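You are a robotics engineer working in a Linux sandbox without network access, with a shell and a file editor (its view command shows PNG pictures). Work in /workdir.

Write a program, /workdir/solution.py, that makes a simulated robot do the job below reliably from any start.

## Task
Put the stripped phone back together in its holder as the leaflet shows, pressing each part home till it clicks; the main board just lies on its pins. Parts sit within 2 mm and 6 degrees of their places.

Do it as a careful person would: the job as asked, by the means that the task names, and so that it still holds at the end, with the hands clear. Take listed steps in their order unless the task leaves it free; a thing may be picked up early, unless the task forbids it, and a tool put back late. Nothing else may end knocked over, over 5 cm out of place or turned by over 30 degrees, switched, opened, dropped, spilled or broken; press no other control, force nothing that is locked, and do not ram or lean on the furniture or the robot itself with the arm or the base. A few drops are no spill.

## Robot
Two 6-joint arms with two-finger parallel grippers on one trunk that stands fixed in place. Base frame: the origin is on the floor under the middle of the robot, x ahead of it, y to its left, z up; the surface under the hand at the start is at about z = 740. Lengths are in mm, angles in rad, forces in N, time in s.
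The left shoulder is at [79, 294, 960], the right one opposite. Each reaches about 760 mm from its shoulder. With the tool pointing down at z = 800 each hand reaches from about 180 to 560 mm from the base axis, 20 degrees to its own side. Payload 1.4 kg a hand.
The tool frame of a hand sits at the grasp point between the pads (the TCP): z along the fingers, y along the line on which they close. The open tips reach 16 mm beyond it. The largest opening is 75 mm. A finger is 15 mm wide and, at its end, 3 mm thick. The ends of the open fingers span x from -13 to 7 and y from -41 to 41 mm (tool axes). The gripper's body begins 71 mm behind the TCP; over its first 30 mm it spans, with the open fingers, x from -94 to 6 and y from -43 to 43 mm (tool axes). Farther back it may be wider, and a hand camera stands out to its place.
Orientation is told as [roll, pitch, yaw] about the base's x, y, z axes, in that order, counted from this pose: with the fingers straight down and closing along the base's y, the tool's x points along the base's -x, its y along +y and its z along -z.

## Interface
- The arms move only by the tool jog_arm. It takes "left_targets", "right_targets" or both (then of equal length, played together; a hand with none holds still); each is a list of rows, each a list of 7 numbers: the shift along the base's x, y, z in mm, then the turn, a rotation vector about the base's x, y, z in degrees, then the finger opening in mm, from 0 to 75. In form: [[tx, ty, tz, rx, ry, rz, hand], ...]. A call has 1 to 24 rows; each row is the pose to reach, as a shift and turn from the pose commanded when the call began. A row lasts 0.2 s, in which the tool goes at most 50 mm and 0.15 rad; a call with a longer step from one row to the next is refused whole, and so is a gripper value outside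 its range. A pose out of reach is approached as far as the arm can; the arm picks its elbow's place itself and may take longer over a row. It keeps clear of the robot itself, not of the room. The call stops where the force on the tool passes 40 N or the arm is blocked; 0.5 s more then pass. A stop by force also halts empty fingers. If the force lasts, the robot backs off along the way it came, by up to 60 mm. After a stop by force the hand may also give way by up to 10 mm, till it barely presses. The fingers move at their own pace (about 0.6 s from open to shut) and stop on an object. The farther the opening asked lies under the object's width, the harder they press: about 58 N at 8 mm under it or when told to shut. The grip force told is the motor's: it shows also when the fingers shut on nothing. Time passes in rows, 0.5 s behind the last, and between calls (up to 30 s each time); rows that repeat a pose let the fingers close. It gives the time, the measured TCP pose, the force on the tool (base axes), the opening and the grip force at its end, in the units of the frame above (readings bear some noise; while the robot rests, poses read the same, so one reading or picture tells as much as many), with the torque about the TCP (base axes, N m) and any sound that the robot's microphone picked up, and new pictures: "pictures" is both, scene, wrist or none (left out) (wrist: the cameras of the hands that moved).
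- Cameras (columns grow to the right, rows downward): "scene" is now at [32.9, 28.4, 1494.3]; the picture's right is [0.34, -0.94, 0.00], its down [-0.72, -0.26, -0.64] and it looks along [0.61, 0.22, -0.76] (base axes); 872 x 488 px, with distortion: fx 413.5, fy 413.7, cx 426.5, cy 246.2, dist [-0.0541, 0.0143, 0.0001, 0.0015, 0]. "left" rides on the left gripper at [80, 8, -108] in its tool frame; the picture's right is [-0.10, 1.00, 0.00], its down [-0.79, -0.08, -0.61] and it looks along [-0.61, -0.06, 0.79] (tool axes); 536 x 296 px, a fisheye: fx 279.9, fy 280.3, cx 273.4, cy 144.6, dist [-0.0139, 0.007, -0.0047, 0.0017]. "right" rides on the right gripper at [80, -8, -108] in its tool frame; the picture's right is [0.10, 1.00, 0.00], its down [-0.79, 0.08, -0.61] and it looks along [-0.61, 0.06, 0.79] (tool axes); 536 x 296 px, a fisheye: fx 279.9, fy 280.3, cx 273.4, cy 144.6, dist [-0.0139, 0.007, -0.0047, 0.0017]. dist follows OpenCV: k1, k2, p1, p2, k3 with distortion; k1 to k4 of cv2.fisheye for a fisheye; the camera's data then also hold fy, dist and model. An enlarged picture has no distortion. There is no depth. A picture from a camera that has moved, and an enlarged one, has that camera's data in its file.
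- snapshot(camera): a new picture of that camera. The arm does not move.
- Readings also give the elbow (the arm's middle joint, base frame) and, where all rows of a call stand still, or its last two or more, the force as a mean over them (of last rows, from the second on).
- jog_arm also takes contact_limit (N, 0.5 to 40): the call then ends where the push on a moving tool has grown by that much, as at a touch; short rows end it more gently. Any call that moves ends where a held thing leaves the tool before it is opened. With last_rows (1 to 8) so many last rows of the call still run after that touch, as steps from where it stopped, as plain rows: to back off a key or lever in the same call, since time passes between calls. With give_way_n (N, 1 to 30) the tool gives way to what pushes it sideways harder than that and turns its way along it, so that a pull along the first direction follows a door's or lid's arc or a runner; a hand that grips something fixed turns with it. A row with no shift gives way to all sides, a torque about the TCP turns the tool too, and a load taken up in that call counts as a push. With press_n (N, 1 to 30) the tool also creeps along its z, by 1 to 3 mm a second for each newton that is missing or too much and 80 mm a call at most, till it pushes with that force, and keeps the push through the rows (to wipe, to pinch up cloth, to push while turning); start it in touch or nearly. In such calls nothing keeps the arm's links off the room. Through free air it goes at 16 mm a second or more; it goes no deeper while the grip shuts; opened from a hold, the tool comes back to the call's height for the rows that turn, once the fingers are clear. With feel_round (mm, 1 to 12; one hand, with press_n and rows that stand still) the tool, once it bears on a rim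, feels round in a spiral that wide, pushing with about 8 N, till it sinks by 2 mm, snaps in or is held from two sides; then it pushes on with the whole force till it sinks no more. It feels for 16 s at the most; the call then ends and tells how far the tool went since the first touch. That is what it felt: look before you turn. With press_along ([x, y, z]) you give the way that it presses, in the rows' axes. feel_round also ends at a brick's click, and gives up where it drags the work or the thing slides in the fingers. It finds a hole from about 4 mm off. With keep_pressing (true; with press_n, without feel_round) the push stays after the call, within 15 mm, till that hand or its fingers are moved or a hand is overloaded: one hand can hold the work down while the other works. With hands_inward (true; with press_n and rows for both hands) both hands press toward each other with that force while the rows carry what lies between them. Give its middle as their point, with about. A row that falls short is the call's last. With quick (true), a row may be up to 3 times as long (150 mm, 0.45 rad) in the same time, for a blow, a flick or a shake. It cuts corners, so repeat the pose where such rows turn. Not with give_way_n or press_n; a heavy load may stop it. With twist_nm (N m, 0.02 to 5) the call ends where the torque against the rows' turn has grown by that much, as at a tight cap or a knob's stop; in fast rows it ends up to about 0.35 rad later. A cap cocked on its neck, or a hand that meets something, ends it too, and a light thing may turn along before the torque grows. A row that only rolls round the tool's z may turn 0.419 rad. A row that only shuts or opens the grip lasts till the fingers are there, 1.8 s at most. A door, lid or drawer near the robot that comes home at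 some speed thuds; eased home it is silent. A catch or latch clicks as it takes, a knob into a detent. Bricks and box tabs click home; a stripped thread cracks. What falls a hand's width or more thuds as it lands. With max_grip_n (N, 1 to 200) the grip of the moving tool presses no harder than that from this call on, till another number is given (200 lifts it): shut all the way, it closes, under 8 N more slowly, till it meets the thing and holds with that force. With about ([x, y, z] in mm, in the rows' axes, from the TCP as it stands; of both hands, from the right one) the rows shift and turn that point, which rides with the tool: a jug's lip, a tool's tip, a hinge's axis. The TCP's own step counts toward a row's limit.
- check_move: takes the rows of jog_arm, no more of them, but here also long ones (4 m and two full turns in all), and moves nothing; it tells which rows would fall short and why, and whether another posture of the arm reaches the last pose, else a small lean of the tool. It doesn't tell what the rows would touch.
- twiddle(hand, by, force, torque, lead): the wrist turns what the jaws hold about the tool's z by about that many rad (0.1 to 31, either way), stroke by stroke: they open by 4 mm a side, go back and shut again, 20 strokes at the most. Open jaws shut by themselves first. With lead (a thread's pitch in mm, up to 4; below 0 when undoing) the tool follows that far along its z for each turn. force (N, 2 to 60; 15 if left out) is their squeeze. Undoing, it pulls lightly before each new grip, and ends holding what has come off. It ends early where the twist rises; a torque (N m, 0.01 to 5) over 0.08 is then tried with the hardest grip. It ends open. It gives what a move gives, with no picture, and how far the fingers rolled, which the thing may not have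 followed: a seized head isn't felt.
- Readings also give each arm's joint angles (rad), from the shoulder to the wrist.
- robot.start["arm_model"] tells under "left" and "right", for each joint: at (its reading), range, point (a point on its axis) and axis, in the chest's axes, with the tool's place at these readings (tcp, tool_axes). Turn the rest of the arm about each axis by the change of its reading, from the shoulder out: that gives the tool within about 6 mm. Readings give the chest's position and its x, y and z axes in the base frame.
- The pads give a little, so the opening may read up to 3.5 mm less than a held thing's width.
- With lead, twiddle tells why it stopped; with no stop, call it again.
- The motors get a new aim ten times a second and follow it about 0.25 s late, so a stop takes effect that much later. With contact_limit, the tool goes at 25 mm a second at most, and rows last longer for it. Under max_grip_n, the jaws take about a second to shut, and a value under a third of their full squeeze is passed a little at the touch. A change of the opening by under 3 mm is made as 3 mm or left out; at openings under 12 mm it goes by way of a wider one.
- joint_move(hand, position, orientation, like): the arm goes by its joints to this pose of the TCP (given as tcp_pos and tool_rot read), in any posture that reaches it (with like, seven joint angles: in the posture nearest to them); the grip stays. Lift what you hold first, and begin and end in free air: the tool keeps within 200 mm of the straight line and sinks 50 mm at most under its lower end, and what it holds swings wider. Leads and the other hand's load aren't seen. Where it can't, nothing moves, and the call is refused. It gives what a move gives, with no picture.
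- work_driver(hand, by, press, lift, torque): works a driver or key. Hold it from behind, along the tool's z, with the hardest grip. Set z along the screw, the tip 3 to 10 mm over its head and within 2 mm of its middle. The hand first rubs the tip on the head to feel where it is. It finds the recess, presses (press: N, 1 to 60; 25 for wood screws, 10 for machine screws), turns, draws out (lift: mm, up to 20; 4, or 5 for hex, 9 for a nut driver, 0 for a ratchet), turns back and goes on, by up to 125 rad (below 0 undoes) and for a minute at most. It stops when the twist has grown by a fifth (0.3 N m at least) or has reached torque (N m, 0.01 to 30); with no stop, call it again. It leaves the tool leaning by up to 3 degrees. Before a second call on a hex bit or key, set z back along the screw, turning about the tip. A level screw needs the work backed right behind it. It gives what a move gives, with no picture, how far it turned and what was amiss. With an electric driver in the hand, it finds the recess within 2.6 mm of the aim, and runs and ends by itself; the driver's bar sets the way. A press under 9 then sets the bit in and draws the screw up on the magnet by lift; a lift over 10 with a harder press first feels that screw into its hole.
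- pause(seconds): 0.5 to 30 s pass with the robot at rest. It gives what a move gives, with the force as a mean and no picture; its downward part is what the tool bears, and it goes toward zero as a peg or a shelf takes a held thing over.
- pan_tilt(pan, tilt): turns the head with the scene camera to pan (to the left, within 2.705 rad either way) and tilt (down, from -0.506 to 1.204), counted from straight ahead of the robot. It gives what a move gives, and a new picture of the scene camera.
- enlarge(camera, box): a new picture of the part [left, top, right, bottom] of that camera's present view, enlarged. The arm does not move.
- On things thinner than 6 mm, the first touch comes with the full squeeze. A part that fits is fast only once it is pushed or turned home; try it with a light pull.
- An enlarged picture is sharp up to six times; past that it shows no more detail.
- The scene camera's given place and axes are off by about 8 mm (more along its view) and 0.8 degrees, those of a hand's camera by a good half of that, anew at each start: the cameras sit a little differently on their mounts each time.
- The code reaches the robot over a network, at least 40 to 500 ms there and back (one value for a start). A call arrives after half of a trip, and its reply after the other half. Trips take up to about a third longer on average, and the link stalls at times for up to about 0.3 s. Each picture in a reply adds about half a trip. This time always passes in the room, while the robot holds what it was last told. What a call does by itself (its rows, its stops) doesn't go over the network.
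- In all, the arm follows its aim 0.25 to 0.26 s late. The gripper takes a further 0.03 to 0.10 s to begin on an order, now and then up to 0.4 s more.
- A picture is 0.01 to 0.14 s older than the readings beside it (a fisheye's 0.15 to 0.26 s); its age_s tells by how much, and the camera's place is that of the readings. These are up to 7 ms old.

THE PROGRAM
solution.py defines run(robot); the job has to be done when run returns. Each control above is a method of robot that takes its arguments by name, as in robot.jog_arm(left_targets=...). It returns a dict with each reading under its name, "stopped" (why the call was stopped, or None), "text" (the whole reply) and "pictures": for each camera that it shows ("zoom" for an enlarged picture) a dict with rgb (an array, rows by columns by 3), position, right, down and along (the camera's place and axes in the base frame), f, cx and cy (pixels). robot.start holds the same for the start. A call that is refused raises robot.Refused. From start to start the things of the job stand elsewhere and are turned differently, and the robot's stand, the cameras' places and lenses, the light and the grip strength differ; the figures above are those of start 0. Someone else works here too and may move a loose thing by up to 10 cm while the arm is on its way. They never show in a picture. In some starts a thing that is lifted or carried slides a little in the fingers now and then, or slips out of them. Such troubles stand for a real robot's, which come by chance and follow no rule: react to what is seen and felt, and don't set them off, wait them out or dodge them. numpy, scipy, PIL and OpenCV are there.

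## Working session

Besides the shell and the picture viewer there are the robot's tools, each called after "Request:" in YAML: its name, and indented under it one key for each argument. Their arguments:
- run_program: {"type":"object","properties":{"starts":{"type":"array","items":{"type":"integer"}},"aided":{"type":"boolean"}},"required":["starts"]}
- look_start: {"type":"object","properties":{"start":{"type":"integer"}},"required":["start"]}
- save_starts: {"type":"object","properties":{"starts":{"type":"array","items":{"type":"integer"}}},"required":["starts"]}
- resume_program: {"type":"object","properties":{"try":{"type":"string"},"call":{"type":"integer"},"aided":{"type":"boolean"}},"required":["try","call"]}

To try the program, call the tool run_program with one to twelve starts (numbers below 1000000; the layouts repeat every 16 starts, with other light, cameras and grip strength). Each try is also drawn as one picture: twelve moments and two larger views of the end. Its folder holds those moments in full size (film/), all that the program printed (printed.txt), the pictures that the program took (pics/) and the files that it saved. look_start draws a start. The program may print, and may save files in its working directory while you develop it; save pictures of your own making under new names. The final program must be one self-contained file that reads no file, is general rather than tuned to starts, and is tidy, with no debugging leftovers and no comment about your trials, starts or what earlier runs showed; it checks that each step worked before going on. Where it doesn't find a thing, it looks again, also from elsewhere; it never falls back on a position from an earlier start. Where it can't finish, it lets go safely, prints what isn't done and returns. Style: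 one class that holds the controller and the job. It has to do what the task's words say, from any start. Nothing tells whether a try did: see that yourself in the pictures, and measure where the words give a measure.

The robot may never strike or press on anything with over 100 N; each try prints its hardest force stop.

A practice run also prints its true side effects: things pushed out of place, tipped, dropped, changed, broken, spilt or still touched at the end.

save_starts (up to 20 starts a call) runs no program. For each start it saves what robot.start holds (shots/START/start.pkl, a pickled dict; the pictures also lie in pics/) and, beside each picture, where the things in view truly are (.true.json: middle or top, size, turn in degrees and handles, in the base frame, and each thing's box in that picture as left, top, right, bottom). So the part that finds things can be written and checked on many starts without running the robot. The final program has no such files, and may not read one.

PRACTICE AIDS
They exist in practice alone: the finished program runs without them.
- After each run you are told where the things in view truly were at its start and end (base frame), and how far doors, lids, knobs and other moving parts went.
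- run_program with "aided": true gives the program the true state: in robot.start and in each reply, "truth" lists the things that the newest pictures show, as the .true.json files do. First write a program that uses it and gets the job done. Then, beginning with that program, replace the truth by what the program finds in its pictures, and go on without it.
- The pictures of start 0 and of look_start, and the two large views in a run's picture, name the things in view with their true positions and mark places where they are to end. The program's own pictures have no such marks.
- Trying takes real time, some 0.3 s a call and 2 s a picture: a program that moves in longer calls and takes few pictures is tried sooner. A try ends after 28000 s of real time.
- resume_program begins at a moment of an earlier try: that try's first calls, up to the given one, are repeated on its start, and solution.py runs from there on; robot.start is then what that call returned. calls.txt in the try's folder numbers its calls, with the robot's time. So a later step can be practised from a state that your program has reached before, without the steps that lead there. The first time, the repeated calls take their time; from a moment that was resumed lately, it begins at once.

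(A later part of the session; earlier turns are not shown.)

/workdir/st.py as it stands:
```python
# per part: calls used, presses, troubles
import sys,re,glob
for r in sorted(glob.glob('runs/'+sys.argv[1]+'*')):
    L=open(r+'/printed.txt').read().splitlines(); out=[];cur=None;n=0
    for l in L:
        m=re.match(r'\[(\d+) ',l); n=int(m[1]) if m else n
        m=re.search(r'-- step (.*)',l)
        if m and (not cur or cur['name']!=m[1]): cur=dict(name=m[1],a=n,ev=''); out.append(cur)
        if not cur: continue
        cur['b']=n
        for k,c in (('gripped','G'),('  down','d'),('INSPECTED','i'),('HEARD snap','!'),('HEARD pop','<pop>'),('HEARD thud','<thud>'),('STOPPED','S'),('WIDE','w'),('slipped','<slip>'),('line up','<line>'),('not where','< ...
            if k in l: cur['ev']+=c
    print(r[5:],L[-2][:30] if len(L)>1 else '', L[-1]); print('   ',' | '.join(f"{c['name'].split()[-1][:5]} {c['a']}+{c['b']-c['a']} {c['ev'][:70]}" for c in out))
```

```bash
cd /workdir && ls && wc -l p*.py && python3 st.py 024
```

```text
an4.py
an4b.py
an5.py
an6.py
ba.py
ba2.py
ba2_poses.pkl
ba_poses.pkl
bv.py
cal1.py
cal2.py
cs.py
db.pkl
db.py
dev.py
devlib.py
e1.py
e2.py
e3.py
e4.py
e5.py
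ed.py
ev.sh
fg.py
fg2.py
fm.py
fm0.pkl
fm1.pkl
fm2.pkl
fm2.py
fm3.pkl
fm3.py
fm4.py
fm5.pkl
fm5.py
geo.py
id1.pkl
id1.py
id2.py
id3.py
kin.py
lg.py
mk.sh
mount.pkl
mv.py
obs.pkl
obs5.pkl
ov.py
p1.py
p1_old.py
p2.py
p3.py
p4.py
p4_old.py
p4_v2.py
p4_v3.py
p4_v4.py
p5.py
pa.py
pg.py
pics
plot.py
pm0.py
pu.py
reach.py
rf.py
runs
shots
solution.py
sp.py
st.py
start0
t1.py
t2.py
t3.py
t4.py
t5.py
t6.py
t7.py
t8.py
t9.py
tpl0.txt
tpl1.txt
tpl2.txt
tpl3.txt
tpl4.txt
tpl5.txt
view.py
vt.py
vt1.py
vt2.py
vt3.py
vt4.py
x0.py
x1.py
x2.py
x3.py
   294 p1.py
   262 p1_old.py
   212 p2.py
    54 p3.py
   788 p4.py
   367 p4_old.py
   439 p4_v2.py
   718 p4_v3.py
   749 p4_v4.py
     4 p5.py
    21 pa.py
   100 pg.py
    14 plot.py
    20 pm0.py
     7 pu.py
  4049 total
024_start16 Given up: the motor does not g calls 494 zooms 63 sim 859.7 real 1446 cpu 55
    earpi 0+71 Gdid! | camer 73+46 Gdid! | port 121+41 Gdid! | motor 164+329 GdidididiGdidididiGdidididiGdidididiGdididi
024_start17 Given up: the earpiece does no calls 195 zooms 33 sim 443.1 real 791 cpu 102
    earpi 0+194 <lost>FGS<slip>F<lost>F<line><line>S<lost>F<lost>F<lost>F
024_start20 The phone is back together. calls 429 zooms 62 sim 642.7 real 1162 cpu 49
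    earpi 0+63 Gdid! | camer 65+42 Gdid! | port 109+37 Gdid! | motor 148+39 Gdid! | louds 189+50 Gddid! | board 241+32 Gdi | shiel 273+65 Gdddid! | batte 340+41 Gddid! | cover 383+44 Gddd!
024_start24 [176 427s]   down [-0.2 -0.3 - calls 180 zooms 32 sim 436.9 real 701 cpu 80
    earpi 0+176 <lost>F<lost>F<lost>FGS<slip>F<lost>F<lost>F<lost>F<lost>FG<square>G<s
024_start26 The phone is back together. calls 1016 zooms 123 sim 1531.3 real 2620 cpu 96
    earpi 0+71 Gdi!d | camer 73+38 Gdid! | port 113+43 Gdid! | motor 158+300 GdidididiGdidididiGdidididiGdwdwidididiGdid! | louds 460+381 Gd<line>ddd<line>dGddd<line>dddd<lost>FGdid! | board 843+34 Gdi | shiel 877+54 Gdid! | batte 933+41 Gddid! | cover 976+38 Gdd!
024_start29 Given up: the motor does not g calls 461 zooms 63 sim 676.5 real 1218 cpu 52
    earpi 0+66 Gdid! | camer 68+41 Gdid! | port 111+49 Gdid! | motor 162+298 GdidididiGdidididiGdidididiGdidididiGdididi
024_start30 The phone is back together. calls 486 zooms 68 sim 717.6 real 1303 cpu 80
    earpi 0+154 GdGdiGdGdid! | camer 156+64 GdGdid! | port 222+40 Gdid! | motor 264+40 Gdid! | louds 306+38 Gdid! | board 346+30 Gdi | shiel 376+41 Gdid! | batte 419+34 Gdd! | cover 453+32 Gdd!
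024_start31 Given up: the shield does not  calls 904 zooms 142 sim 1217.5 real 2243 cpu 134
    earpi 0+71 Gdid! | camer 73+50 Gdid! | port 125+336 G<square><lost>FGww<line><line>dGdwdwdwd<guides>dwdwdwd<guides>dGdwdww | motor 463+42 Gdid! | louds 507+188 Gdddd<guides>dddd<guides>dGdddid! | board 697+36 Gdi | shiel 733+171 GdddiGdS<slip>F<lost>F<lost>F<lost>F<lost>F<lost>F<lost>F<lost>FG<squa
```

```bash
cd /workdir && cat p4.py
```

```text
# ------------------------------------------------------------------------------------------ the job

SAFE = 38.0
HOVER = 16.0
PARKED = np.array([-0.3, 0.05, 1.8, 1.25, 1.57, -0.3])
WOBBLE = variances(0.7, 0.7, 0.7, 0.004, 0.004, 0.004)
STEPS_FOR_A_PART = 24


class Trouble(Exception):
    """A step has not worked."""


class PhoneAssembly:
    """Finds the parts, and puts them into the phone one by one.

    A Kalman filter holds the phone's place in the base frame and, for each arm, the offsets of its joints, of its
    camera, and what remains near its present posture. Every picture of a thing at a known height corrects it.
    """

    def __init__(self, robot):
        self.robot = robot
        self.reading = robot.start
        self.arms = [self.new_arm(name, 4 + 18 * k) for k, name in enumerate(("left", "right"))]
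        self.frames = {name: np.array(picture["rgb"].shape[1::-1]) for name, picture in robot.start["pictures"].items()}
        self.pans = [0.0, 0.2, -0.2]
        self.state = np.zeros(40)
        self.spread = variances(12, 12, 12, 0.02, *np.repeat([0.035, 0.035, 0.8, 0.006, 0.7, 0.004] * 2, 3))
        self.landmark = None
        self.head_error = np.eye(4)
        self.adrift = True
        self.bench = []
        self.places = {}
        self.vague = set()
        self.misses = []
        self.plan = None
        self.clicks = 0
        self.presses = 0
        self.done = []

    def new_arm(self, name, first):
        model, picture = self.reading["arm_model"][name], self.reading["pictures"][name]
        zero, (low, high) = np.array(model["at"])[JOINTS], np.array(model["range"])[JOINTS].T
        return Record(name=name, side=1 if name == "right" else -1, zero=zero,
                      low=low + [0.12, 0.12, 0.35, 0.12, 0.12, 0.12], high=high - 0.12,
                      axes=np.array(model["axis"])[JOINTS], points=np.array(model["point"])[JOINTS],
                      tool=axes_at(model["tool_axes"], model["tcp"]),
                      chest=axes_at(self.reading["chest axes"], self.reading["chest position"]),
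                      lens=Record(f=picture["f"], centre=np.array([picture["cx"], picture["cy"]])),
                      mount=inv(tool_read(self.reading, name)) @ camera_of(picture),
                      offsets=slice(first, first + 6), slack=slice(first + 6, first + 12),
                      local=slice(first + 12, first + 18),
                      command=zero, angles=zero, opening=min(75.0, self.reading[name + "_opening"]),
                      friction=FRICTION.copy(), calibrated=False, load=None)

    # -- the whole job

    def run(self):
        try:
            for name in PARTS:
                self.assemble(name)
        except Trouble as trouble:
            print(f"Given up: {trouble}. Not fitted: {', '.join(name for name in PARTS if name not in self.done)}.")
        else:
            print("The phone is back together.")
        finally:
            self.stand_clear()

    def assemble(self, name):
        """Take the step that the state of things calls for, till the part is home."""
        self.clicks, self.presses, self.misses = 0, 0, []
        for step in itertools.count():
            if name in self.done:
                return
            if step == STEPS_FOR_A_PART:
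                raise Trouble(f"the {name} does not go home")
            try:
                self.next_step(name)
            except (Trouble, LinAlgError) as trouble:
                print(f"With the {name}: {trouble}.")

    def next_step(self, name):
        untried = [arm for arm in self.arms if not arm.calibrated]
        if self.adrift:
            self.survey()
        elif untried:
            self.calibrate(untried[0])
        elif self.plan and self.plan.arm.load:
            self.deliver(self.plan.arm)
        elif name not in self.places:
            self.find(name)
        elif self.worth_pressing(name):
            self.press_home(self.plan.arm, name)
        else:
            self.pick(name)

    def worth_pressing(self, name):
        return name not in self.vague and self.in_guides(name) and self.presses < 3

    def stand_clear(self):
        """Lay down what is still held, and take the hands away."""
        for arm in self.arms * 2:
            try:
                if arm.load:
                    self.set_down(arm, arm.load.origin)
                self.park(arm)
            except Trouble as trouble:
                print(f"In standing clear: {trouble}.")

    # -- where things are

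    def tool(self, arm, angles=None, change=0):
        state = self.state + change
        angles = arm.angles if angles is None else angles
        flange = forward(arm, angles + state[arm.offsets])[0]
        return inv(pose(*state[:4])) @ flange @ motion(state[arm.slack] + state[arm.local])

    def camera(self, arm, change=0):
        return self.tool(arm, change=change) @ arm.mount

    def offset(self, arm, held, goal):
        return twist_of(inv(goal) @ self.tool(arm) @ held)

    def angles_for(self, arm, tool):
        flange = pose(*self.state[:4]) @ tool @ inv(motion(self.state[arm.slack] + self.state[arm.local]))
        angles = backward(arm, flange)
        return None if angles is None else angles - self.state[arm.offsets]

    def nearest(self, arm, tool, room=0.13):
        """The angles for that pose, drawn toward the shoulder as far as is needed to reach it."""
        inward = (apply(inv(pose(*self.state[:4])) @ arm.chest, arm.points[0]) - tool[:3, 3]) * [1, 1, 0]
        for share in np.arange(0, 0.4, 0.02):
            angles = self.angles_for(arm, pose(*inward * share) @ tool)
            if leeway(arm, angles) > room:
                return angles
        raise Trouble("the place is out of reach")

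    def width(self, arm):
        return self.reading[arm.name + "_opening"]

    def lowest(self, arm, angles):
        """The height of the lowest point of the hand and of what it holds."""
        points = hand_points(self.width(arm))
        if arm.load:
            points = np.vstack([points, self.corners(arm.load.name, arm.load.place)])
        return apply(self.tool(arm, angles), points)[:, 2].min()

    def raised(self, arm, angles, height):
        """These angles with the shoulder raised till nothing is under that height."""
        for _ in range(3):
            angles = angles - SHOULDER * max(0, height - self.lowest(arm, angles)) / 540
        return angles

    def corners(self, name, place, margin=0):
        size = PARTS[name].size
        return apply(place, prism(rect(0, 0, *size[:2] + 2 * margin), 0, size[2]))

    def things(self, but=None):
        """The holder and the parts, as (model, pose) pairs."""
        parts = [(PARTS[name].model, place) for name, place in self.places.items() if name != but]
        return [(HOLDER.model, np.eye(4))] + parts

    def clearance(self, points, but=None):
        return min(gap(model, apply(inv(place), points)) for model, place in self.things(but) + self.bench)

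    def ground(self, name, place, margin=-2):
        """The height of the highest thing under a part at that place."""
        reach = PARTS[name].size[:2] / 2 + margin
        x, y = np.meshgrid(*(np.linspace(-side, side, 3 + int(side / 3)) for side in reach))
        above = apply(levelled(place, 100), np.c_[x.ravel(), y.ravel(), np.zeros(x.size)])
        return 100 - min(trace(model, apply(inv(there), above), np.tile(-there[2, :3], (x.size, 1)))[0].min()
                         for model, there in self.things(name) + self.bench)

    def astray(self, name, place):
        """How far the corners of a part at that place are from their seat: sideways, and in height."""
        seat = PARTS[name].seat
        if PARTS[name].turns != 1:
            pitch = 2 * np.pi / (PARTS[name].turns or 360)
            seat = seat @ pose(yaw=pitch * np.rint(yaw_of(place) / pitch))
        errors = np.abs(self.corners(name, place) - self.corners(name, seat))[:4]
        return errors[:, :2].max(), errors[:, 2].max()

    def in_guides(self, name):
        item, place = PARTS[name], self.places[name]
        aside, above = self.astray(name, place)
        return aside < 1.7 and above < item.mouth + 2.5 and (tilt_of(place) < 0.16 or not item.clicks)

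    # -- moving

    def play(self, arm, path, opening=None, **options):
        """Command these joint angles, one set to a row, with rows between where they lie far apart."""
        arm.opening = arm.opening if opening is None else float(np.clip(opening, 0, 75))
        path = list(np.clip(path, arm.low - 0.06, arm.high + 0.06))
        path = [angles for start, end in zip([arm.command, *path], path)
                for angles in self.steps(arm, start, end, 3 if options.get("quick") else 1)]
        for first in range(0, len(path), 24):
            start, stretch = forward(arm, arm.command)[0], path[first:first + 24]
            rows = [[*shift_and_turn(start, forward(arm, angles)[0]) * np.repeat([1, 180 / np.pi], 3), arm.opening]
                    for angles in stretch]
            self.order("jog_arm", **{arm.name + "_targets": np.array(rows).tolist()}, **options)
            arm.command = arm.angles if self.reading["stopped"] else stretch[-1]
            if "out of reach" in self.reading["text"]:
                self.anchor(arm)
                raise Trouble(f"the {arm.name} arm fell short")
            if arm.load and self.width(arm) < arm.load.width - 4:
                self.lose(arm.load.name, self.tool(arm) @ arm.load.place)
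                arm.load = None
                raise Trouble("it has slipped out of the fingers")
            if self.reading["stopped"] and (arm.load or "left the tool" not in self.reading["stopped"]):
                raise Trouble(f"the {arm.name} arm was stopped")

    def anchor(self, arm):
        """Command the pose that the arm has, so that it is known again from where the rows count."""
        arm.command = arm.angles
        self.order("joint_move", hand=arm.name, position=self.reading[arm.name + "_tcp_pos"],
                   orientation=self.reading[arm.name + "_tool_rot"], like=self.reading[arm.name + "_joint angles"])

    def order(self, control, **arguments):
        try:
            self.take(getattr(self.robot, control)(**arguments))
        except self.robot.Refused as refusal:
            raise Trouble(f"a move was refused ({refusal})") from refusal

    def take(self, reading):
        """Take in new readings; what was learned about a posture fades as the arm leaves it."""
        self.reading = reading
        self.clicks += str(reading.get("heard")).count("snap")
        for arm in self.arms:
            angles = backward(arm, tool_read(reading, arm.name), self.joints(arm))
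            angles = self.joints(arm) if angles is None else angles
            kept = np.exp(-norm(angles - arm.angles) / 0.3)
            self.state[arm.local] *= kept
            self.spread[arm.local] *= kept
            self.spread[:, arm.local] *= kept
            self.spread[arm.local, arm.local] += (1 - kept ** 2) * WOBBLE
            arm.angles = angles

    def joints(self, arm):
        return np.array(self.reading[arm.name + "_joint angles"])[JOINTS]

    def steps(self, arm, start, end, pace=1):
        move = shift_and_turn(forward(arm, start)[0], forward(arm, end)[0])
        size = max(norm(move[:3]) / 40, norm(move[3:]) / 0.125, np.abs(end - start).max() / 0.125)
        return ramp(start, end, int(size / pace) + 1)

    def move(self, arm, *corners, opening=None):
        """Go through these sets of angles, and in the end as much farther as friction holds the joints back."""
        corners = [arm.command, *corners]
        path = [angles for start, end in zip(corners, corners[1:]) if norm(end - start) > 1e-3
                for angles in self.steps(arm, start, end)]
        goal, way = corners[-1], np.zeros(6)
        for angles in [arm.angles, *path]:
            way = np.where(np.abs(goal - angles) > 0.012, np.sign(goal - angles), way)
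        beyond = goal + SLIDING_SHARE * way * arm.friction[(way > 0).astype(int), np.arange(6)]
        self.play(arm, path + [beyond] * 2 + [goal], opening)

    def travel(self, arm, goal, opening=None):
        """Go to these angles over everything on the mat, with the other arm out of the way."""
        for other in self.arms:
            if other is not arm and goal is not PARKED:
                self.park(other)
        way = [arm.command, *self.steps(arm, arm.command, goal)]
        if self.bench:
            way = [self.raised(arm, angles, SAFE) for angles in way]
        self.move(arm, *way, goal, opening=opening)

    def park(self, arm):
        if norm(arm.command - PARKED) > 0.01:
            self.travel(arm, PARKED)

    def lift(self, arm, height):
        """Raise the shoulder till the hand and its load are really that high."""
        for more in (10, 18, 26):
            if self.lowest(arm, arm.angles) < height:
                self.move(arm, self.raised(arm, arm.angles, height + more))

    def strained(self, arm):
        return np.abs((arm.command - arm.angles) / FRICTION.mean(0)).max() > 0.15

    def relax(self, arm):
        """Take the strain off the joints, so that their play rests in its middle."""
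        if self.strained(arm):
            self.play(arm, [arm.angles])

    def nudge(self, arm, step):
        """Turn joints by small steps with a pulse that just overcomes their friction, and learn how great that is."""
        rest, before, way = arm.angles, self.joints(arm), np.sign(step)
        kind = (way > 0).astype(int), np.arange(6)
        self.play(arm, [rest + way * arm.friction[kind] + step / PULSE_SHARE, rest], quick=True)
        gone = (self.joints(arm) - before) * way
        short = np.where(gone < 0.0015, np.abs(step) + 0.001, np.abs(step) - gone) * np.abs(way)
        arm.friction[kind] = np.clip(arm.friction[kind] + 0.8 * np.clip(short, -0.007, 0.007),
                                     0.5 * FRICTION[kind], 2 * FRICTION[kind])

    def line_up(self, arm, held, goal, weights, tolerance, above=0.0):
        """Nudge a pose in the hand to a goal, or so far above it that lowering the shoulder takes it there.
        The weights say what each part of the error counts. It ends where no nudge promises to gain the tolerance."""
        for attempt in range(24):
            error, slope = slopes(lambda change: twist_of(inv(goal) @ self.tool(arm, arm.angles + change) @ held), 6)
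            mix = np.eye(6)
            if above:
                mix[:, 2] -= slope[:, 1] / slope[2, 1] * (np.arange(6) != 2)
            mix *= np.array(weights)[:, None]
            error, slope = mix @ error - [0, 0, weights[2] * above, 0, 0, 0], mix @ slope
            left, step = min(self.corrections(arm, error, slope), key=lambda option: option[0])
            if error @ error - left > (tolerance * (1 + attempt / 6)) ** 2:
                if np.abs(step).max() > 0.03:
                    self.move(arm, arm.angles + step * np.where(SHOULDER & (step > 0), 0.6, 1))
< truncated lines 311-516 >
...rch(view, item, inv(camera) @ levelled(place, place[2, 3]), (35, 35), count=3):
            found = self.observe(arm, view, name, camera @ guess, self.loosely(name, guess, 6), needed=0.65)
            if found is not None:
                ground = self.ground(name, found)
                return levelled(found, ground) if tilt_of(found) < 0.1 and abs(found[2, 3] - ground) < 2 else found
        self.lose(name, place)
        raise Trouble("it is not where it was")

    def loosely(self, name, seen, along):
        """The covariance of a part that may lie aslant, and that much nearer to the camera or farther."""
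        ray = inv(seen)[:3, 3] / norm(seen[:3, 3])
        spread = variances(1.5, 1.5, 1.5, 0.15, 0.15, 0.08 if PARTS[name].turns else 1e-3)
        spread[:3, :3] += along ** 2 * np.outer(ray, ray)
        return spread

    def seen_in_hand(self, arm, view):
        load = arm.load
        result = self.match(view, load.name, self.scene_of(arm, load.name), inv(arm.mount) @ load.place,
                            load.spread, load.spread + load.slide)
        if result.share < 0.4:
            raise Trouble("it is not clear how it sits in the fingers")
        return arm.mount @ result.place

    def check_load(self, arm, view):
        """Measure how the part sits in the fingers; if it seems to have slid, look again before another background."""
        load, place = arm.load, self.seen_in_hand(arm, view)
        if differ(load.place, place, load.spread):
            self.lift(arm, self.lowest(arm, arm.angles) + 3)
            view = self.look(arm, self.corners(load.name, self.tool(arm) @ place, 10))
            first, place = place, self.seen_in_hand(arm, view)
            if differ(load.place, place, load.spread) and differ(first, place, load.spread):
                raise Trouble("it is not clear how it sits in the fingers")
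        load.place = place

    def look_over(self, arm, name):
        """Look at a part's seat, and at the part if it is in the fingers."""
        points = self.corners(name, PARTS[name].seat, 15)
        if arm.load:
            points = np.vstack([points, self.corners(name, self.tool(arm) @ arm.load.place, 3)])
        view = self.look(arm, points, 230)
        self.observe_holder(arm, view)
        if arm.load:
            self.check_load(arm, view)
        return view

    def inspect(self, arm, name):
        """See how a part lies at its seat."""
        self.play(arm, [arm.angles], max(arm.opening, 60))
        view, place = self.look_over(arm, name), self.places[name]
        own = variances(0.8, 0.8, 1.2, 0.05, 0.05, 0.035 if PARTS[name].turns else 1e-3)
        found = self.observe(arm, view, name, levelled(place, PARTS[name].seat[2, 3] + 1), own, 7 * own, needed=0.5)
        if found is None:
            self.vague.add(name)
            raise Trouble("it is not to be seen in its seat")
        self.places[name] = found

    def calibrate(self, arm):
        """Find how the hand's camera sits from the fingers, and the joints' offsets from views of the holder."""
        self.travel(arm, self.nearest(arm, fingers_at((arm.side * 170, -85, 50), arm.side * -1.0, -0.4, 0)), 66)
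        view = self.look(arm, apply(self.tool(arm), [[6, -48, 20], [6, 48, 20], [-40, 0, -22]]))
        result = fit(view, lambda place: finger_outline(view, self.width(arm), place), inv(arm.mount),
                     carried(variances(4, 4, 6, 0.008, 0.008, 0.008), arm.mount))
        if result.share < 0.8:
            raise Trouble("the fingers are not to be seen")
        arm.mount = inv(result.place)
        for number, (y, z, turn, lean) in enumerate([(-35, 60, -1.2, -0.5), (-35, 45, 0.4, 0.3), (10, 30, 0, 0.55)]):
            self.travel(arm, self.nearest(arm, fingers_at((0, y, z), arm.side * turn, lean, 0)), 75)
            view = self.look(arm, stack(rect(0, 0, 70, 150), 0))
            if number == 0:
                holder = self.camera(arm) @ search(view, HOLDER, inv(self.camera(arm)), (50, 50), 0.14)[0][1]
                self.absorb(arm, inv(holder) @ self.tool(arm))
            self.observe_holder(arm, view)
        self.head_error = pose(*self.state[:4]) @ inv(self.landmark)
        arm.calibrated = True

    def absorb(self, arm, tool):
        """Move the state, without making it surer, so that the tool has about that pose."""
        for _ in range(3):
            error, slope = slopes(lambda change: twist_of(inv(tool) @ self.tool(arm, change=change)), 40)
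            own = variances(1, 1, 10, 0.05, 0.05, 0.05)
            self.state = self.state - self.spread @ slope.T @ solve(slope @ self.spread @ slope.T + own, error)

    # -- planning

    def grasps(self, name):
        """The ways to hold a part, the best first: a hand that leans back a little sees and grips best.
        Where the part has been sought in vain, another side is preferred."""
        item, found = PARTS[name], []
        turns = np.radians(np.arange(0, 360, 90 if item.turns else 15))
        for lean, arm, turn in itertools.product(np.radians(np.arange(-34, 45, 4)), self.arms, turns):
            width = item.size[int(abs(np.sin(turn)) > 0.5)]
            frame = pose(z=item.size[2], yaw=turn) @ pose(y=-item.back)
            in_vain = len(self.misses) > 1 and self.plan is not None and arm is self.plan.arm and np.cos(turn - self.plan.turn) > 0.7
            if width < 66:
                found.append(Record(arm=arm, turn=turn, lean=lean, width=width, frame=frame,
                                    tool=frame @ fingers_at((0, 0, 0), 0, lean, item.grip),
                                    cost=1.3 * abs(lean + 0.25) - 0.3 + 0.6 * in_vain))
        return sorted(found, key=lambda grasp: grasp.cost)

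    def strain(self, name, grasp, place, spare=3.5):
        """What it costs to be near the end of the arm's reach, and near other things, with the part at that place."""
        room = leeway(grasp.arm, self.angles_for(grasp.arm, place @ grasp.tool))
        if room < 0.02:
            return np.inf
        clear = self.clearance(apply(place @ grasp.tool, hand_points(grasp.width + spare)), name)
        return 250 * max(0, 0.14 - room) ** 2 + 2.5 * max(0, 0.8 - clear)

    def best_way(self, name, grasps, start, goal):
        """The cheapest plan to take the part from a place to a goal."""
        turns, best = PARTS[name].turns or 12, Record(total=np.inf)
        for grasp in grasps:
            if grasp.cost >= best.total:
                break
            cost = grasp.cost + self.strain(name, grasp, goal @ pose(z=PARTS[name].mouth / 2))
            for number in sorted(range(turns), key=lambda number: min(number, turns - number)):
                place = start @ pose(yaw=2 * np.pi * number / turns)
                total = cost + self.strain(name, grasp, place, 6) if cost < best.total else np.inf
                if total < best.total:
                    best = Record(**vars(grasp), start=place, goal=goal, total=total)
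        return best

    def make_plan(self, name):
        """How to take a part to its seat, or else to a free place on the mat where it lies better."""
        seat, start, grasps = PARTS[name].seat, self.places[name], self.grasps(name)
        direct = self.best_way(name, grasps, start, seat)
        if direct.total < 1.6:
            return direct
        taking = [grasp for grasp in grasps if self.strain(name, grasp, start, 6) < 4]
        putting = [grasp for grasp in grasps if self.strain(name, grasp, seat @ pose(z=PARTS[name].mouth / 2)) < 4]
        options = [(direct.total, direct)]
        for stop in self.free_places(name):
            first = self.best_way(name, taking, start, stop)
            if first.total < np.inf:
                second = min(self.best_way(name, putting, stop, seat).total, 6 + 3 * abs(yaw_of(stop)))
                options.append((0.5 + max(first.total, 0) + max(second, 0) + abs(yaw_of(stop)) / 4, first))
        total, plan = min(options, key=lambda option: option[0])
        if total == np.inf:
            self.lose(name, start)
            raise Trouble("it is out of reach")
        return plan

    def free_places(self, name):
        """For each way round, the few free places on the mat that lie nearest to a part."""
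        mat = self.bench[0][1]
        spots = [mat @ pose(x, y, MAT) for x in range(-220, 221, 20) for y in range(-80, 61, 20)]
        spots.sort(key=lambda spot: apart(spot, self.places[name]))
        for yaw in np.radians(np.arange(-180, 180, 20)):
            turned = (pose(*spot[:3, 3], yaw) for spot in spots[:40])
            yield from itertools.islice((place for place in turned if self.ground(name, place, 7) < MAT + 1), 2)

    # -- the steps

    def pick(self, name):
        plan = self.plan = self.make_plan(name)
        arm, item, place = plan.arm, PARTS[name], plan.start
        roomy = self.clearance(apply(place @ plan.tool, hand_points(plan.width + 14)), name) > 0.5
        height = self.corners(name, place)[:, 2].max() + (24 if name in self.vague else 14)
        self.places[name] = place
        self.hover(arm, place @ plan.tool, height, plan.width + (14 if roomy else 6))
        place = self.places[name] = self.spot(arm, name)
        if np.abs(self.corners(name, place) - self.corners(name, plan.start)).max() > 12 or self.worth_pressing(name):
            return
        held, goal = inv(plan.tool) @ plan.frame, place @ plan.frame
        across = 0.4 if roomy else 0.7
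        self.line_up(arm, held, goal, [across, 0.5, 0.05, 12, 10, 10], 0.9, above=12)
        self.line_up(arm, held, goal, [across, 0.5, 0.9, 10, 10, 10], 0.5)
        self.close_on(arm, name)
        sits = held @ inv(motion(self.offset(arm, held, goal) * [0, 1, 1, 1, 0, 0])) @ inv(plan.frame)
        spread = variances(0.25, 0.6, 0.6, 0.04, 0.02, 0.01 if item.turns else 1e-3)
        slide = variances(0.3, 2.5, 2, 0.25, 0.1, 0.03 if item.turns else 1e-3)
        arm.load = Record(name=name, place=sits, spread=carried(spread, plan.frame), slide=carried(slide, plan.frame),
                          width=self.width(arm), origin=self.places.pop(name), goal=plan.goal, tries=0)
        self.presses, self.misses = 0, []

    def close_on(self, arm, name):
        """Shut the fingers slowly, so that the part stays level, and then firmly."""
        self.play(arm, [arm.command] * 5, 0, max_grip_n=7)
        self.play(arm, [arm.command] * 3, 0, max_grip_n=22)
        if not -2.5 < self.width(arm) - self.plan.width < 1.5:
            self.set_fingers(arm, max(self.width(arm), self.plan.width) + 6)
            self.lift(arm, self.corners(name, self.places[name])[:, 2].max() + 5)
            raise Trouble("the fingers did not take it squarely")

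    def deliver(self, arm):
        """Take the part to its goal; if that fails again and again, put it back to take it anew."""
        load = arm.load
        load.tries += 1
        if load.tries > 2:
            self.set_down(arm, load.origin)
        elif load.goal is not PARTS[load.name].seat:
            self.set_down(arm, load.goal)
        else:
            self.insert(arm, load.name)
            self.release(arm)
            if not self.clicks:
                self.inspect(arm, load.name)

    def set_down(self, arm, place):
        name, held = arm.load.name, inv(self.plan.tool)
        held[:3, 3] = arm.load.place[:3, 3]
        self.hover(arm, place @ inv(held), place[2, 3] + HOVER)
        with suppress(Trouble):
            self.line_up(arm, held, place, [0.4, 0.4, 0.1, 15, 15, 5], 1.0, above=6)
        if arm.load:
            self.touch_down(arm, held, place, shake=False)
            self.release(arm)
            self.places[name] = levelled(self.places[name], place[2, 3])

    def insert(self, arm, name):
        """Line the part up over its seat and lower it, till it is seen to stand in its guides."""
        item = PARTS[name]
        mouth, reach = item.seat @ pose(z=item.mouth), item.size[:2] / 2
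        weights = [1, 1, 0.12, max(reach[1], 14), reach[0], norm(reach) if item.turns else 2]
        self.hover(arm, mouth @ self.plan.tool, item.seat[2, 3] + HOVER)
        self.look_over(arm, name)
        self.line_up(arm, arm.load.place, mouth, weights, 0.7, above=6)
        for allowed in (1.0, 1.1, 1.3, 1.5):
            self.look_over(arm, name)
            self.line_up(arm, arm.load.place, mouth, weights, 0.25, above=5)
            self.touch_down(arm, arm.load.place, item.seat)
            self.look_over(arm, name)
            if self.clicks or self.astray(name, self.tool(arm) @ arm.load.place)[0] < allowed:
                if item.size.min() > 6 and not self.clicks:
                    self.push(arm, arm.load.place, item.seat, (12, 15))
                return
            self.lift(arm, mouth[2, 3] + 2)
        raise Trouble("it does not find its guides")

    def release(self, arm):
        self.relax(arm)
        name, place = arm.load.name, self.tool(arm) @ arm.load.place
        self.places[name], arm.load = place, None
        self.set_fingers(arm, self.width(arm) + 4.2)
        self.lift(arm, self.corners(name, place)[:, 2].max() + 5)
        self.unsettle(arm)

    def press_home(self, arm, name):
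        """Press the part till it clicks; one that does not click is only touched if it lies too high."""
        item = PARTS[name]
        if not item.clicks and self.astray(name, self.places[name])[1] < 1.2:
            self.done.append(name)
            return
        self.presses += 1
        if not self.clicks:
            self.press(arm, name, (12, 16, 19) if item.clicks else (4,))
        if self.clicks and item.clicks:
            self.places[name] = item.seat
            self.done.append(name)
            return
        self.inspect(arm, name)

    def press(self, arm, name, forces):
        """Press on the part's top with the fingertips."""
        item = PARTS[name]
        top = item.seat @ pose(z=item.size[2] + 1)
        held = inv(fingers_at((0, 0, 0), self.plan.turn, self.plan.lean, 0.01))
        self.set_fingers(arm, 12 if item.size.max() >= 18 else 4)
        if norm(self.offset(arm, held, top)[:2]) > 20:
            self.hover(arm, top @ inv(held), top[2, 3] + 12)
        self.line_up(arm, held, top, [1, 1, 0.1, 5, 5, 2], 0.7, above=7)
        self.push(arm, held, top, forces)
        self.lift(arm, top[2, 3] + 5)

    def push(self, arm, held, goal, forces):
        """Touch down with a pose in the hand, and bear on it harder and harder till something clicks."""
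        self.touch_down(arm, held, goal)
        rest, (tool, jacobian) = arm.command, forward(arm, arm.angles)
        give = jacobian.T @ np.r_[0, 0, -1, np.cross(tool[:3, :3] @ held[:3, 3], [0, 0, -1])] / STIFFNESS
        for force in forces:
            if not self.clicks:
                self.play(arm, ramp(arm.command, rest + force * give, 3) + [rest + force * give] * 2)
        self.play(arm, ramp(arm.command, rest, 2) + [arm.angles])
        self.unsettle(arm)
```

```bash
cd /workdir && sed -n 305,520p p4.py
```

```text
            mix *= np.array(weights)[:, None]
            error, slope = mix @ error - [0, 0, weights[2] * above, 0, 0, 0], mix @ slope
            left, step = min(self.corrections(arm, error, slope), key=lambda option: option[0])
            if error @ error - left > (tolerance * (1 + attempt / 6)) ** 2:
                if np.abs(step).max() > 0.03:
                    self.move(arm, arm.angles + step * np.where(SHOULDER & (step > 0), 0.6, 1))
                else:
                    self.nudge(arm, step * np.where(SHOULDER & (step > 0), 0.8, 1))
            elif norm(error) > 2.5 + tolerance:
                break
            elif self.strained(arm):
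                self.relax(arm)
            else:
                return
        raise Trouble("the hand does not line up")

    def corrections(self, arm, error, slope):
        """For each choice of joints: the squared error to be expected after their best step, and that step."""
        least, most = np.minimum(arm.low - arm.angles, 0), np.maximum(arm.high - arm.angles, 0)
        for chosen in map(np.array, itertools.product([False, True], repeat=6)):
            step, free = np.zeros(6), chosen.copy()
            for _ in range(2):
                share = slope[:, free]
                step[free] = -solve(share.T @ share + 60 * np.eye(free.sum()), share.T @ (error + slope @ (step * ~free)))
                free &= (least < step) & (step < most)
                step = np.clip(step, least, most)
            yield norm(error + slope @ step) ** 2 + 0.4 * norm(slope * SCATTER * chosen) ** 2, step

    def hover(self, arm, tool, height, opening=None):
        """Come to rest over a pose of the tool, with only the shoulder raised."""
        self.travel(arm, self.raised(arm, self.nearest(arm, tool, 0), height), opening)

    def touch_down(self, arm, held, goal, shake=True):
        """Lower the shoulder alone till the hand bears lightly, and shake the friction out of the wrist."""
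        aim = arm.angles + SHOULDER * (arm.friction[1, 1] + 0.006 + self.offset(arm, held, goal)[2] / 500)
        ways = [[1, 0, 0, 1, 1, 1], [-1, 0, 0, 1, -1, -1], [1, 0, 0, -1, 1, -1], [-1, 0, 0, -1, -1, 1]]
        shaking = list(aim + arm.friction.mean(0) * [0.8, 0, 0, 1, 1, 1] * ways) if shake else []
        self.play(arm, ramp(arm.angles, aim, 5) + [aim] * 2 + shaking + [aim])
        self.unsettle(arm)

    def unsettle(self, arm):
        """A push bends the arm by more than its readings tell, and may shift the holder."""
        self.spread[arm.local, arm.local] += 2 * WOBBLE
        self.spread[:4, :4] += variances(0.4, 0.4, 0, 0.003)

    def set_fingers(self, arm, opening):
        self.play(arm, [arm.command] * 3, opening)

    # -- looking

    def enlarge(self, camera, middle, width, height):
        limit = self.frames[camera]
        size = np.minimum([width, height], limit)
        corner = np.clip(middle - size / 2, 0, limit - size)
        reply = self.robot.enlarge(camera=camera, box=[int(value) for value in (*corner, *corner + size)])
        return view_of(reply["pictures"]["zoom"])

    def look(self, arm, points, widest=200):
        """An enlarged picture of these points from a hand's camera."""
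        self.relax(arm)
        seen = apply(inv(self.camera(arm)), points)
        aside = norm(seen[:, :2], axis=1, keepdims=True)
        spots = seen[:, :2] / aside * np.arctan2(aside, seen[:, 2:]) * arm.lens.f + arm.lens.centre
        size = np.clip(np.ptp(spots, axis=0).max(), 90, widest)
        return self.enlarge(arm.name, (spots.min(0) + spots.max(0)) / 2, size, size)

    def scene_of(self, arm, but=None):
        """What may hide a part, or without a name the holder, from a hand's camera, in that camera's axes."""
        back = inv(self.camera(arm))
        tool = back @ self.tool(arm)
        scene = [(model, back @ place) for model, place in self.things(but)[0 if but else 1:]]
        if arm.load and arm.load.name != but:
            scene.append((PARTS[arm.load.name].model, tool @ arm.load.place))
        return scene + hand_scene(tool, self.width(arm))

    def match(self, view, name, others, guess, *priors):
        """Fit a part, or without a name the holder; a later, wider prior counts where it fits clearly better."""
        model, best = PARTS.get(name, HOLDER).model, Record(share=-1, count=1)
        for prior in priors:
            if best.share < 0.85:
                result = fit(view, lambda place: outline(view, model, place, others), guess, prior)
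                if result.share > best.share + 0.1 and result.share * result.count >= best.share * best.count:
                    best = result
        return best

    def observe(self, arm, view, name, place, *owns, needed=0.6):
        """Fit a thing near a place that is known to within one of its own covariances.
        Corrects the filter, and gives the pose in the phone's axes; None if it is not there."""
        def mismatch(change, seen):
            return twist_of(inv(seen) @ inv(self.camera(arm, change)) @ place)

        guess = inv(self.camera(arm)) @ place
        slope = slopes(lambda change: mismatch(change, guess), 40)[1]
        priors = [slope @ self.spread @ slope.T + own for own in owns]
        result = self.match(view, name, self.scene_of(arm, name), guess, *priors)
        if result.share < needed:
            return None
        gain = self.spread @ slope.T @ inv(result.prior)
        change = np.zeros(40)
        for _ in range(4):
            change = gain @ (slope @ change - mismatch(change, result.place))
        self.state = self.state + change
        self.spread = self.spread - gain @ (result.prior - result.spread) @ gain.T
        return self.camera(arm) @ result.place

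    def observe_holder(self, arm, view):
        for looseness in (0, 1):
            self.spread[:4, :4] += looseness * variances(2.5, 2.5, 0, 0.02)
            if self.observe(arm, view, None, np.eye(4), 1e-6 * np.eye(6), needed=0.54) is not None:
                return
        self.adrift = True
        raise Trouble("the holder is not where it was")

    def overview(self):
        """A picture of the mat from the head, with the holder's pose in it."""
        for arm in self.arms:
            self.park(arm)
        self.order("pan_tilt", pan=self.pans[0], tilt=0.97)
        view = view_of(self.reading["pictures"]["scene"])
        table = inv(view.given) @ pose(500, 0, 740 - MAT)
        holder = search(view, HOLDER, table, (220, 320))[0][1]
        scale = view.f / holder[2, 3]
        view = self.enlarge("scene", project(view, holder[:3, 3]), 640 * scale, 360 * scale)
        seated = [(PARTS[name].model, holder @ self.places[name]) for name in self.done]
        result = self.match(view, None, seated, holder, variances(4, 4, 14, 0.015, 0.015, 0.06))
        if result.share < 0.55:
            self.pans.append(self.pans.pop(0))
            raise Trouble("the holder is not to be seen")
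        return view, result.place

    def survey(self):
        """Find the holder with the scene camera: the first time with all parts, later to follow where it went."""
        view, holder = self.overview()
        self.landmark = pose(*(view.given @ holder)[:3, 3], yaw_of(view.given @ holder))
        if not self.bench:
            self.state[:4] = *self.landmark[:3, 3], yaw_of(self.landmark)
            self.take_stock(view, holder)
        shift = levelled(inv(pose(*self.state[:4])) @ self.head_error @ self.landmark, 0)
        if norm(twist_of(shift) * [1, 1, 0, 0, 0, 80]) > 4:
            moved = pose(*self.state[:4]) @ shift
            self.state[:4] = *moved[:3, 3], yaw_of(moved)
            self.spread[:4, :4] += variances(2, 2, 0, 0.015)
            self.bench = [(model, inv(shift) @ place) for model, place in self.bench]
            self.places = {name: place if self.in_guides(name) else inv(shift) @ place
                           for name, place in self.places.items()}
        self.adrift = False
        return view, holder

    def take_stock(self, view, holder):
        """Find the parts: the cover lies on the mat, the others on stands a little smaller than they are."""
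        self.bench = [(BENCH, np.eye(4))]
        for name in sorted(PARTS, key=lambda name: SHINY[PARTS[name].model.materials].all()):
            level = MAT if name == "back cover" else STAND
            for _, place in search(view, PARTS[name], holder @ pose(z=level), (290, 150), count=6):
                place = inv(holder) @ place
                if all(apart(place, other) > 15 for other in self.places.values()):
                    self.places[name] = place
                    if level == STAND:
                        stand = prism(rect(0, 0, *0.8 * PARTS[name].size[:2]), MAT - STAND, 0)
                        self.bench.append((build((stand, "mat")), place))
                    break

    def lose(self, name, place):
        """A part is gone from that place."""
        self.places.pop(name, None)
        self.misses.append(place)

    def find(self, name):
        """Seek a part all over the bench, and note the likeliest place: near where it was, and not yet tried."""
        view, holder = self.survey()
        eye, options = inv(holder)[:3, 3], []
        if self.misses:
            options.append((0.8, levelled(self.misses[0], self.ground(name, self.misses[0]))))
        found = search(view, PARTS[name], holder @ pose(z=STAND), (310, 170), count=8)
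        for score, place in found:
            place = self.rested(name, inv(holder) @ place, eye)
            if not any(self.mistaken(place, other) for other in self.places):
                way = apart(place, self.misses[0]) if self.misses else 0
                options.append((score / found[0][0] * np.exp(-way / 500), place))
        if not options:
            self.pans.append(self.pans.pop(0))
            raise Trouble("it is not to be seen")
        tries = [sum(apart(place, miss) < 10 for miss in self.misses[1:]) for _, place in options]
        self.places[name] = options[np.argmax([score * 0.6 ** tried for (score, _), tried in zip(options, tries)])][1]
        self.vague.add(name)

    def mistaken(self, place, other):
        """Whether what was seen at that place is rather this other part, or a mark on it."""
        reach = 4 if other in self.done else PARTS[other].size[:2] / 2
        return (np.abs(apply(inv(self.places[other]), place[:3, 3])[:2]) < reach).all()

    def rested(self, name, place, eye):
        """That pose, moved along the line of sight from above till it lies on something."""
        ray = (place[:3, 3] - eye) / (place[2, 3] - eye[2])
        for z in np.arange(10, MAT - 8, -2):
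            there = pose(*ray * (z - place[2, 3])) @ place
            if self.ground(name, there) > z - 1:
                break
        return levelled(there, z)

    def spot(self, arm, name):
        """Measure where a part lies with a hand's camera; if it is not just where it was thought, seek it nearby."""
        item, place = PARTS[name], self.places[name]
        if name not in self.vague:
            turn, tilted = 0.04 if item.turns else 1e-3, tilt_of(place) > 0.03
            own = variances(2, 2, 1, 0.05, 0.05, turn) if tilted else variances(2, 2, 0.2, 0.004, 0.004, turn)
            found = self.observe(arm, self.look(arm, self.corners(name, place, 8)), name, place, own)
            if found is not None:
                return found
        view, camera = self.look(arm, self.corners(name, place, 30)), self.camera(arm)
        self.vague.discard(name)
        for _, guess in search(view, item, inv(camera) @ levelled(place, place[2, 3]), (35, 35), count=3):
            found = self.observe(arm, view, name, camera @ guess, self.loosely(name, guess, 6), needed=0.65)
            if found is not None:
                ground = self.ground(name, found)
                return levelled(found, ground) if tilt_of(found) < 0.1 and abs(found[2, 3] - ground) < 2 else found
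```

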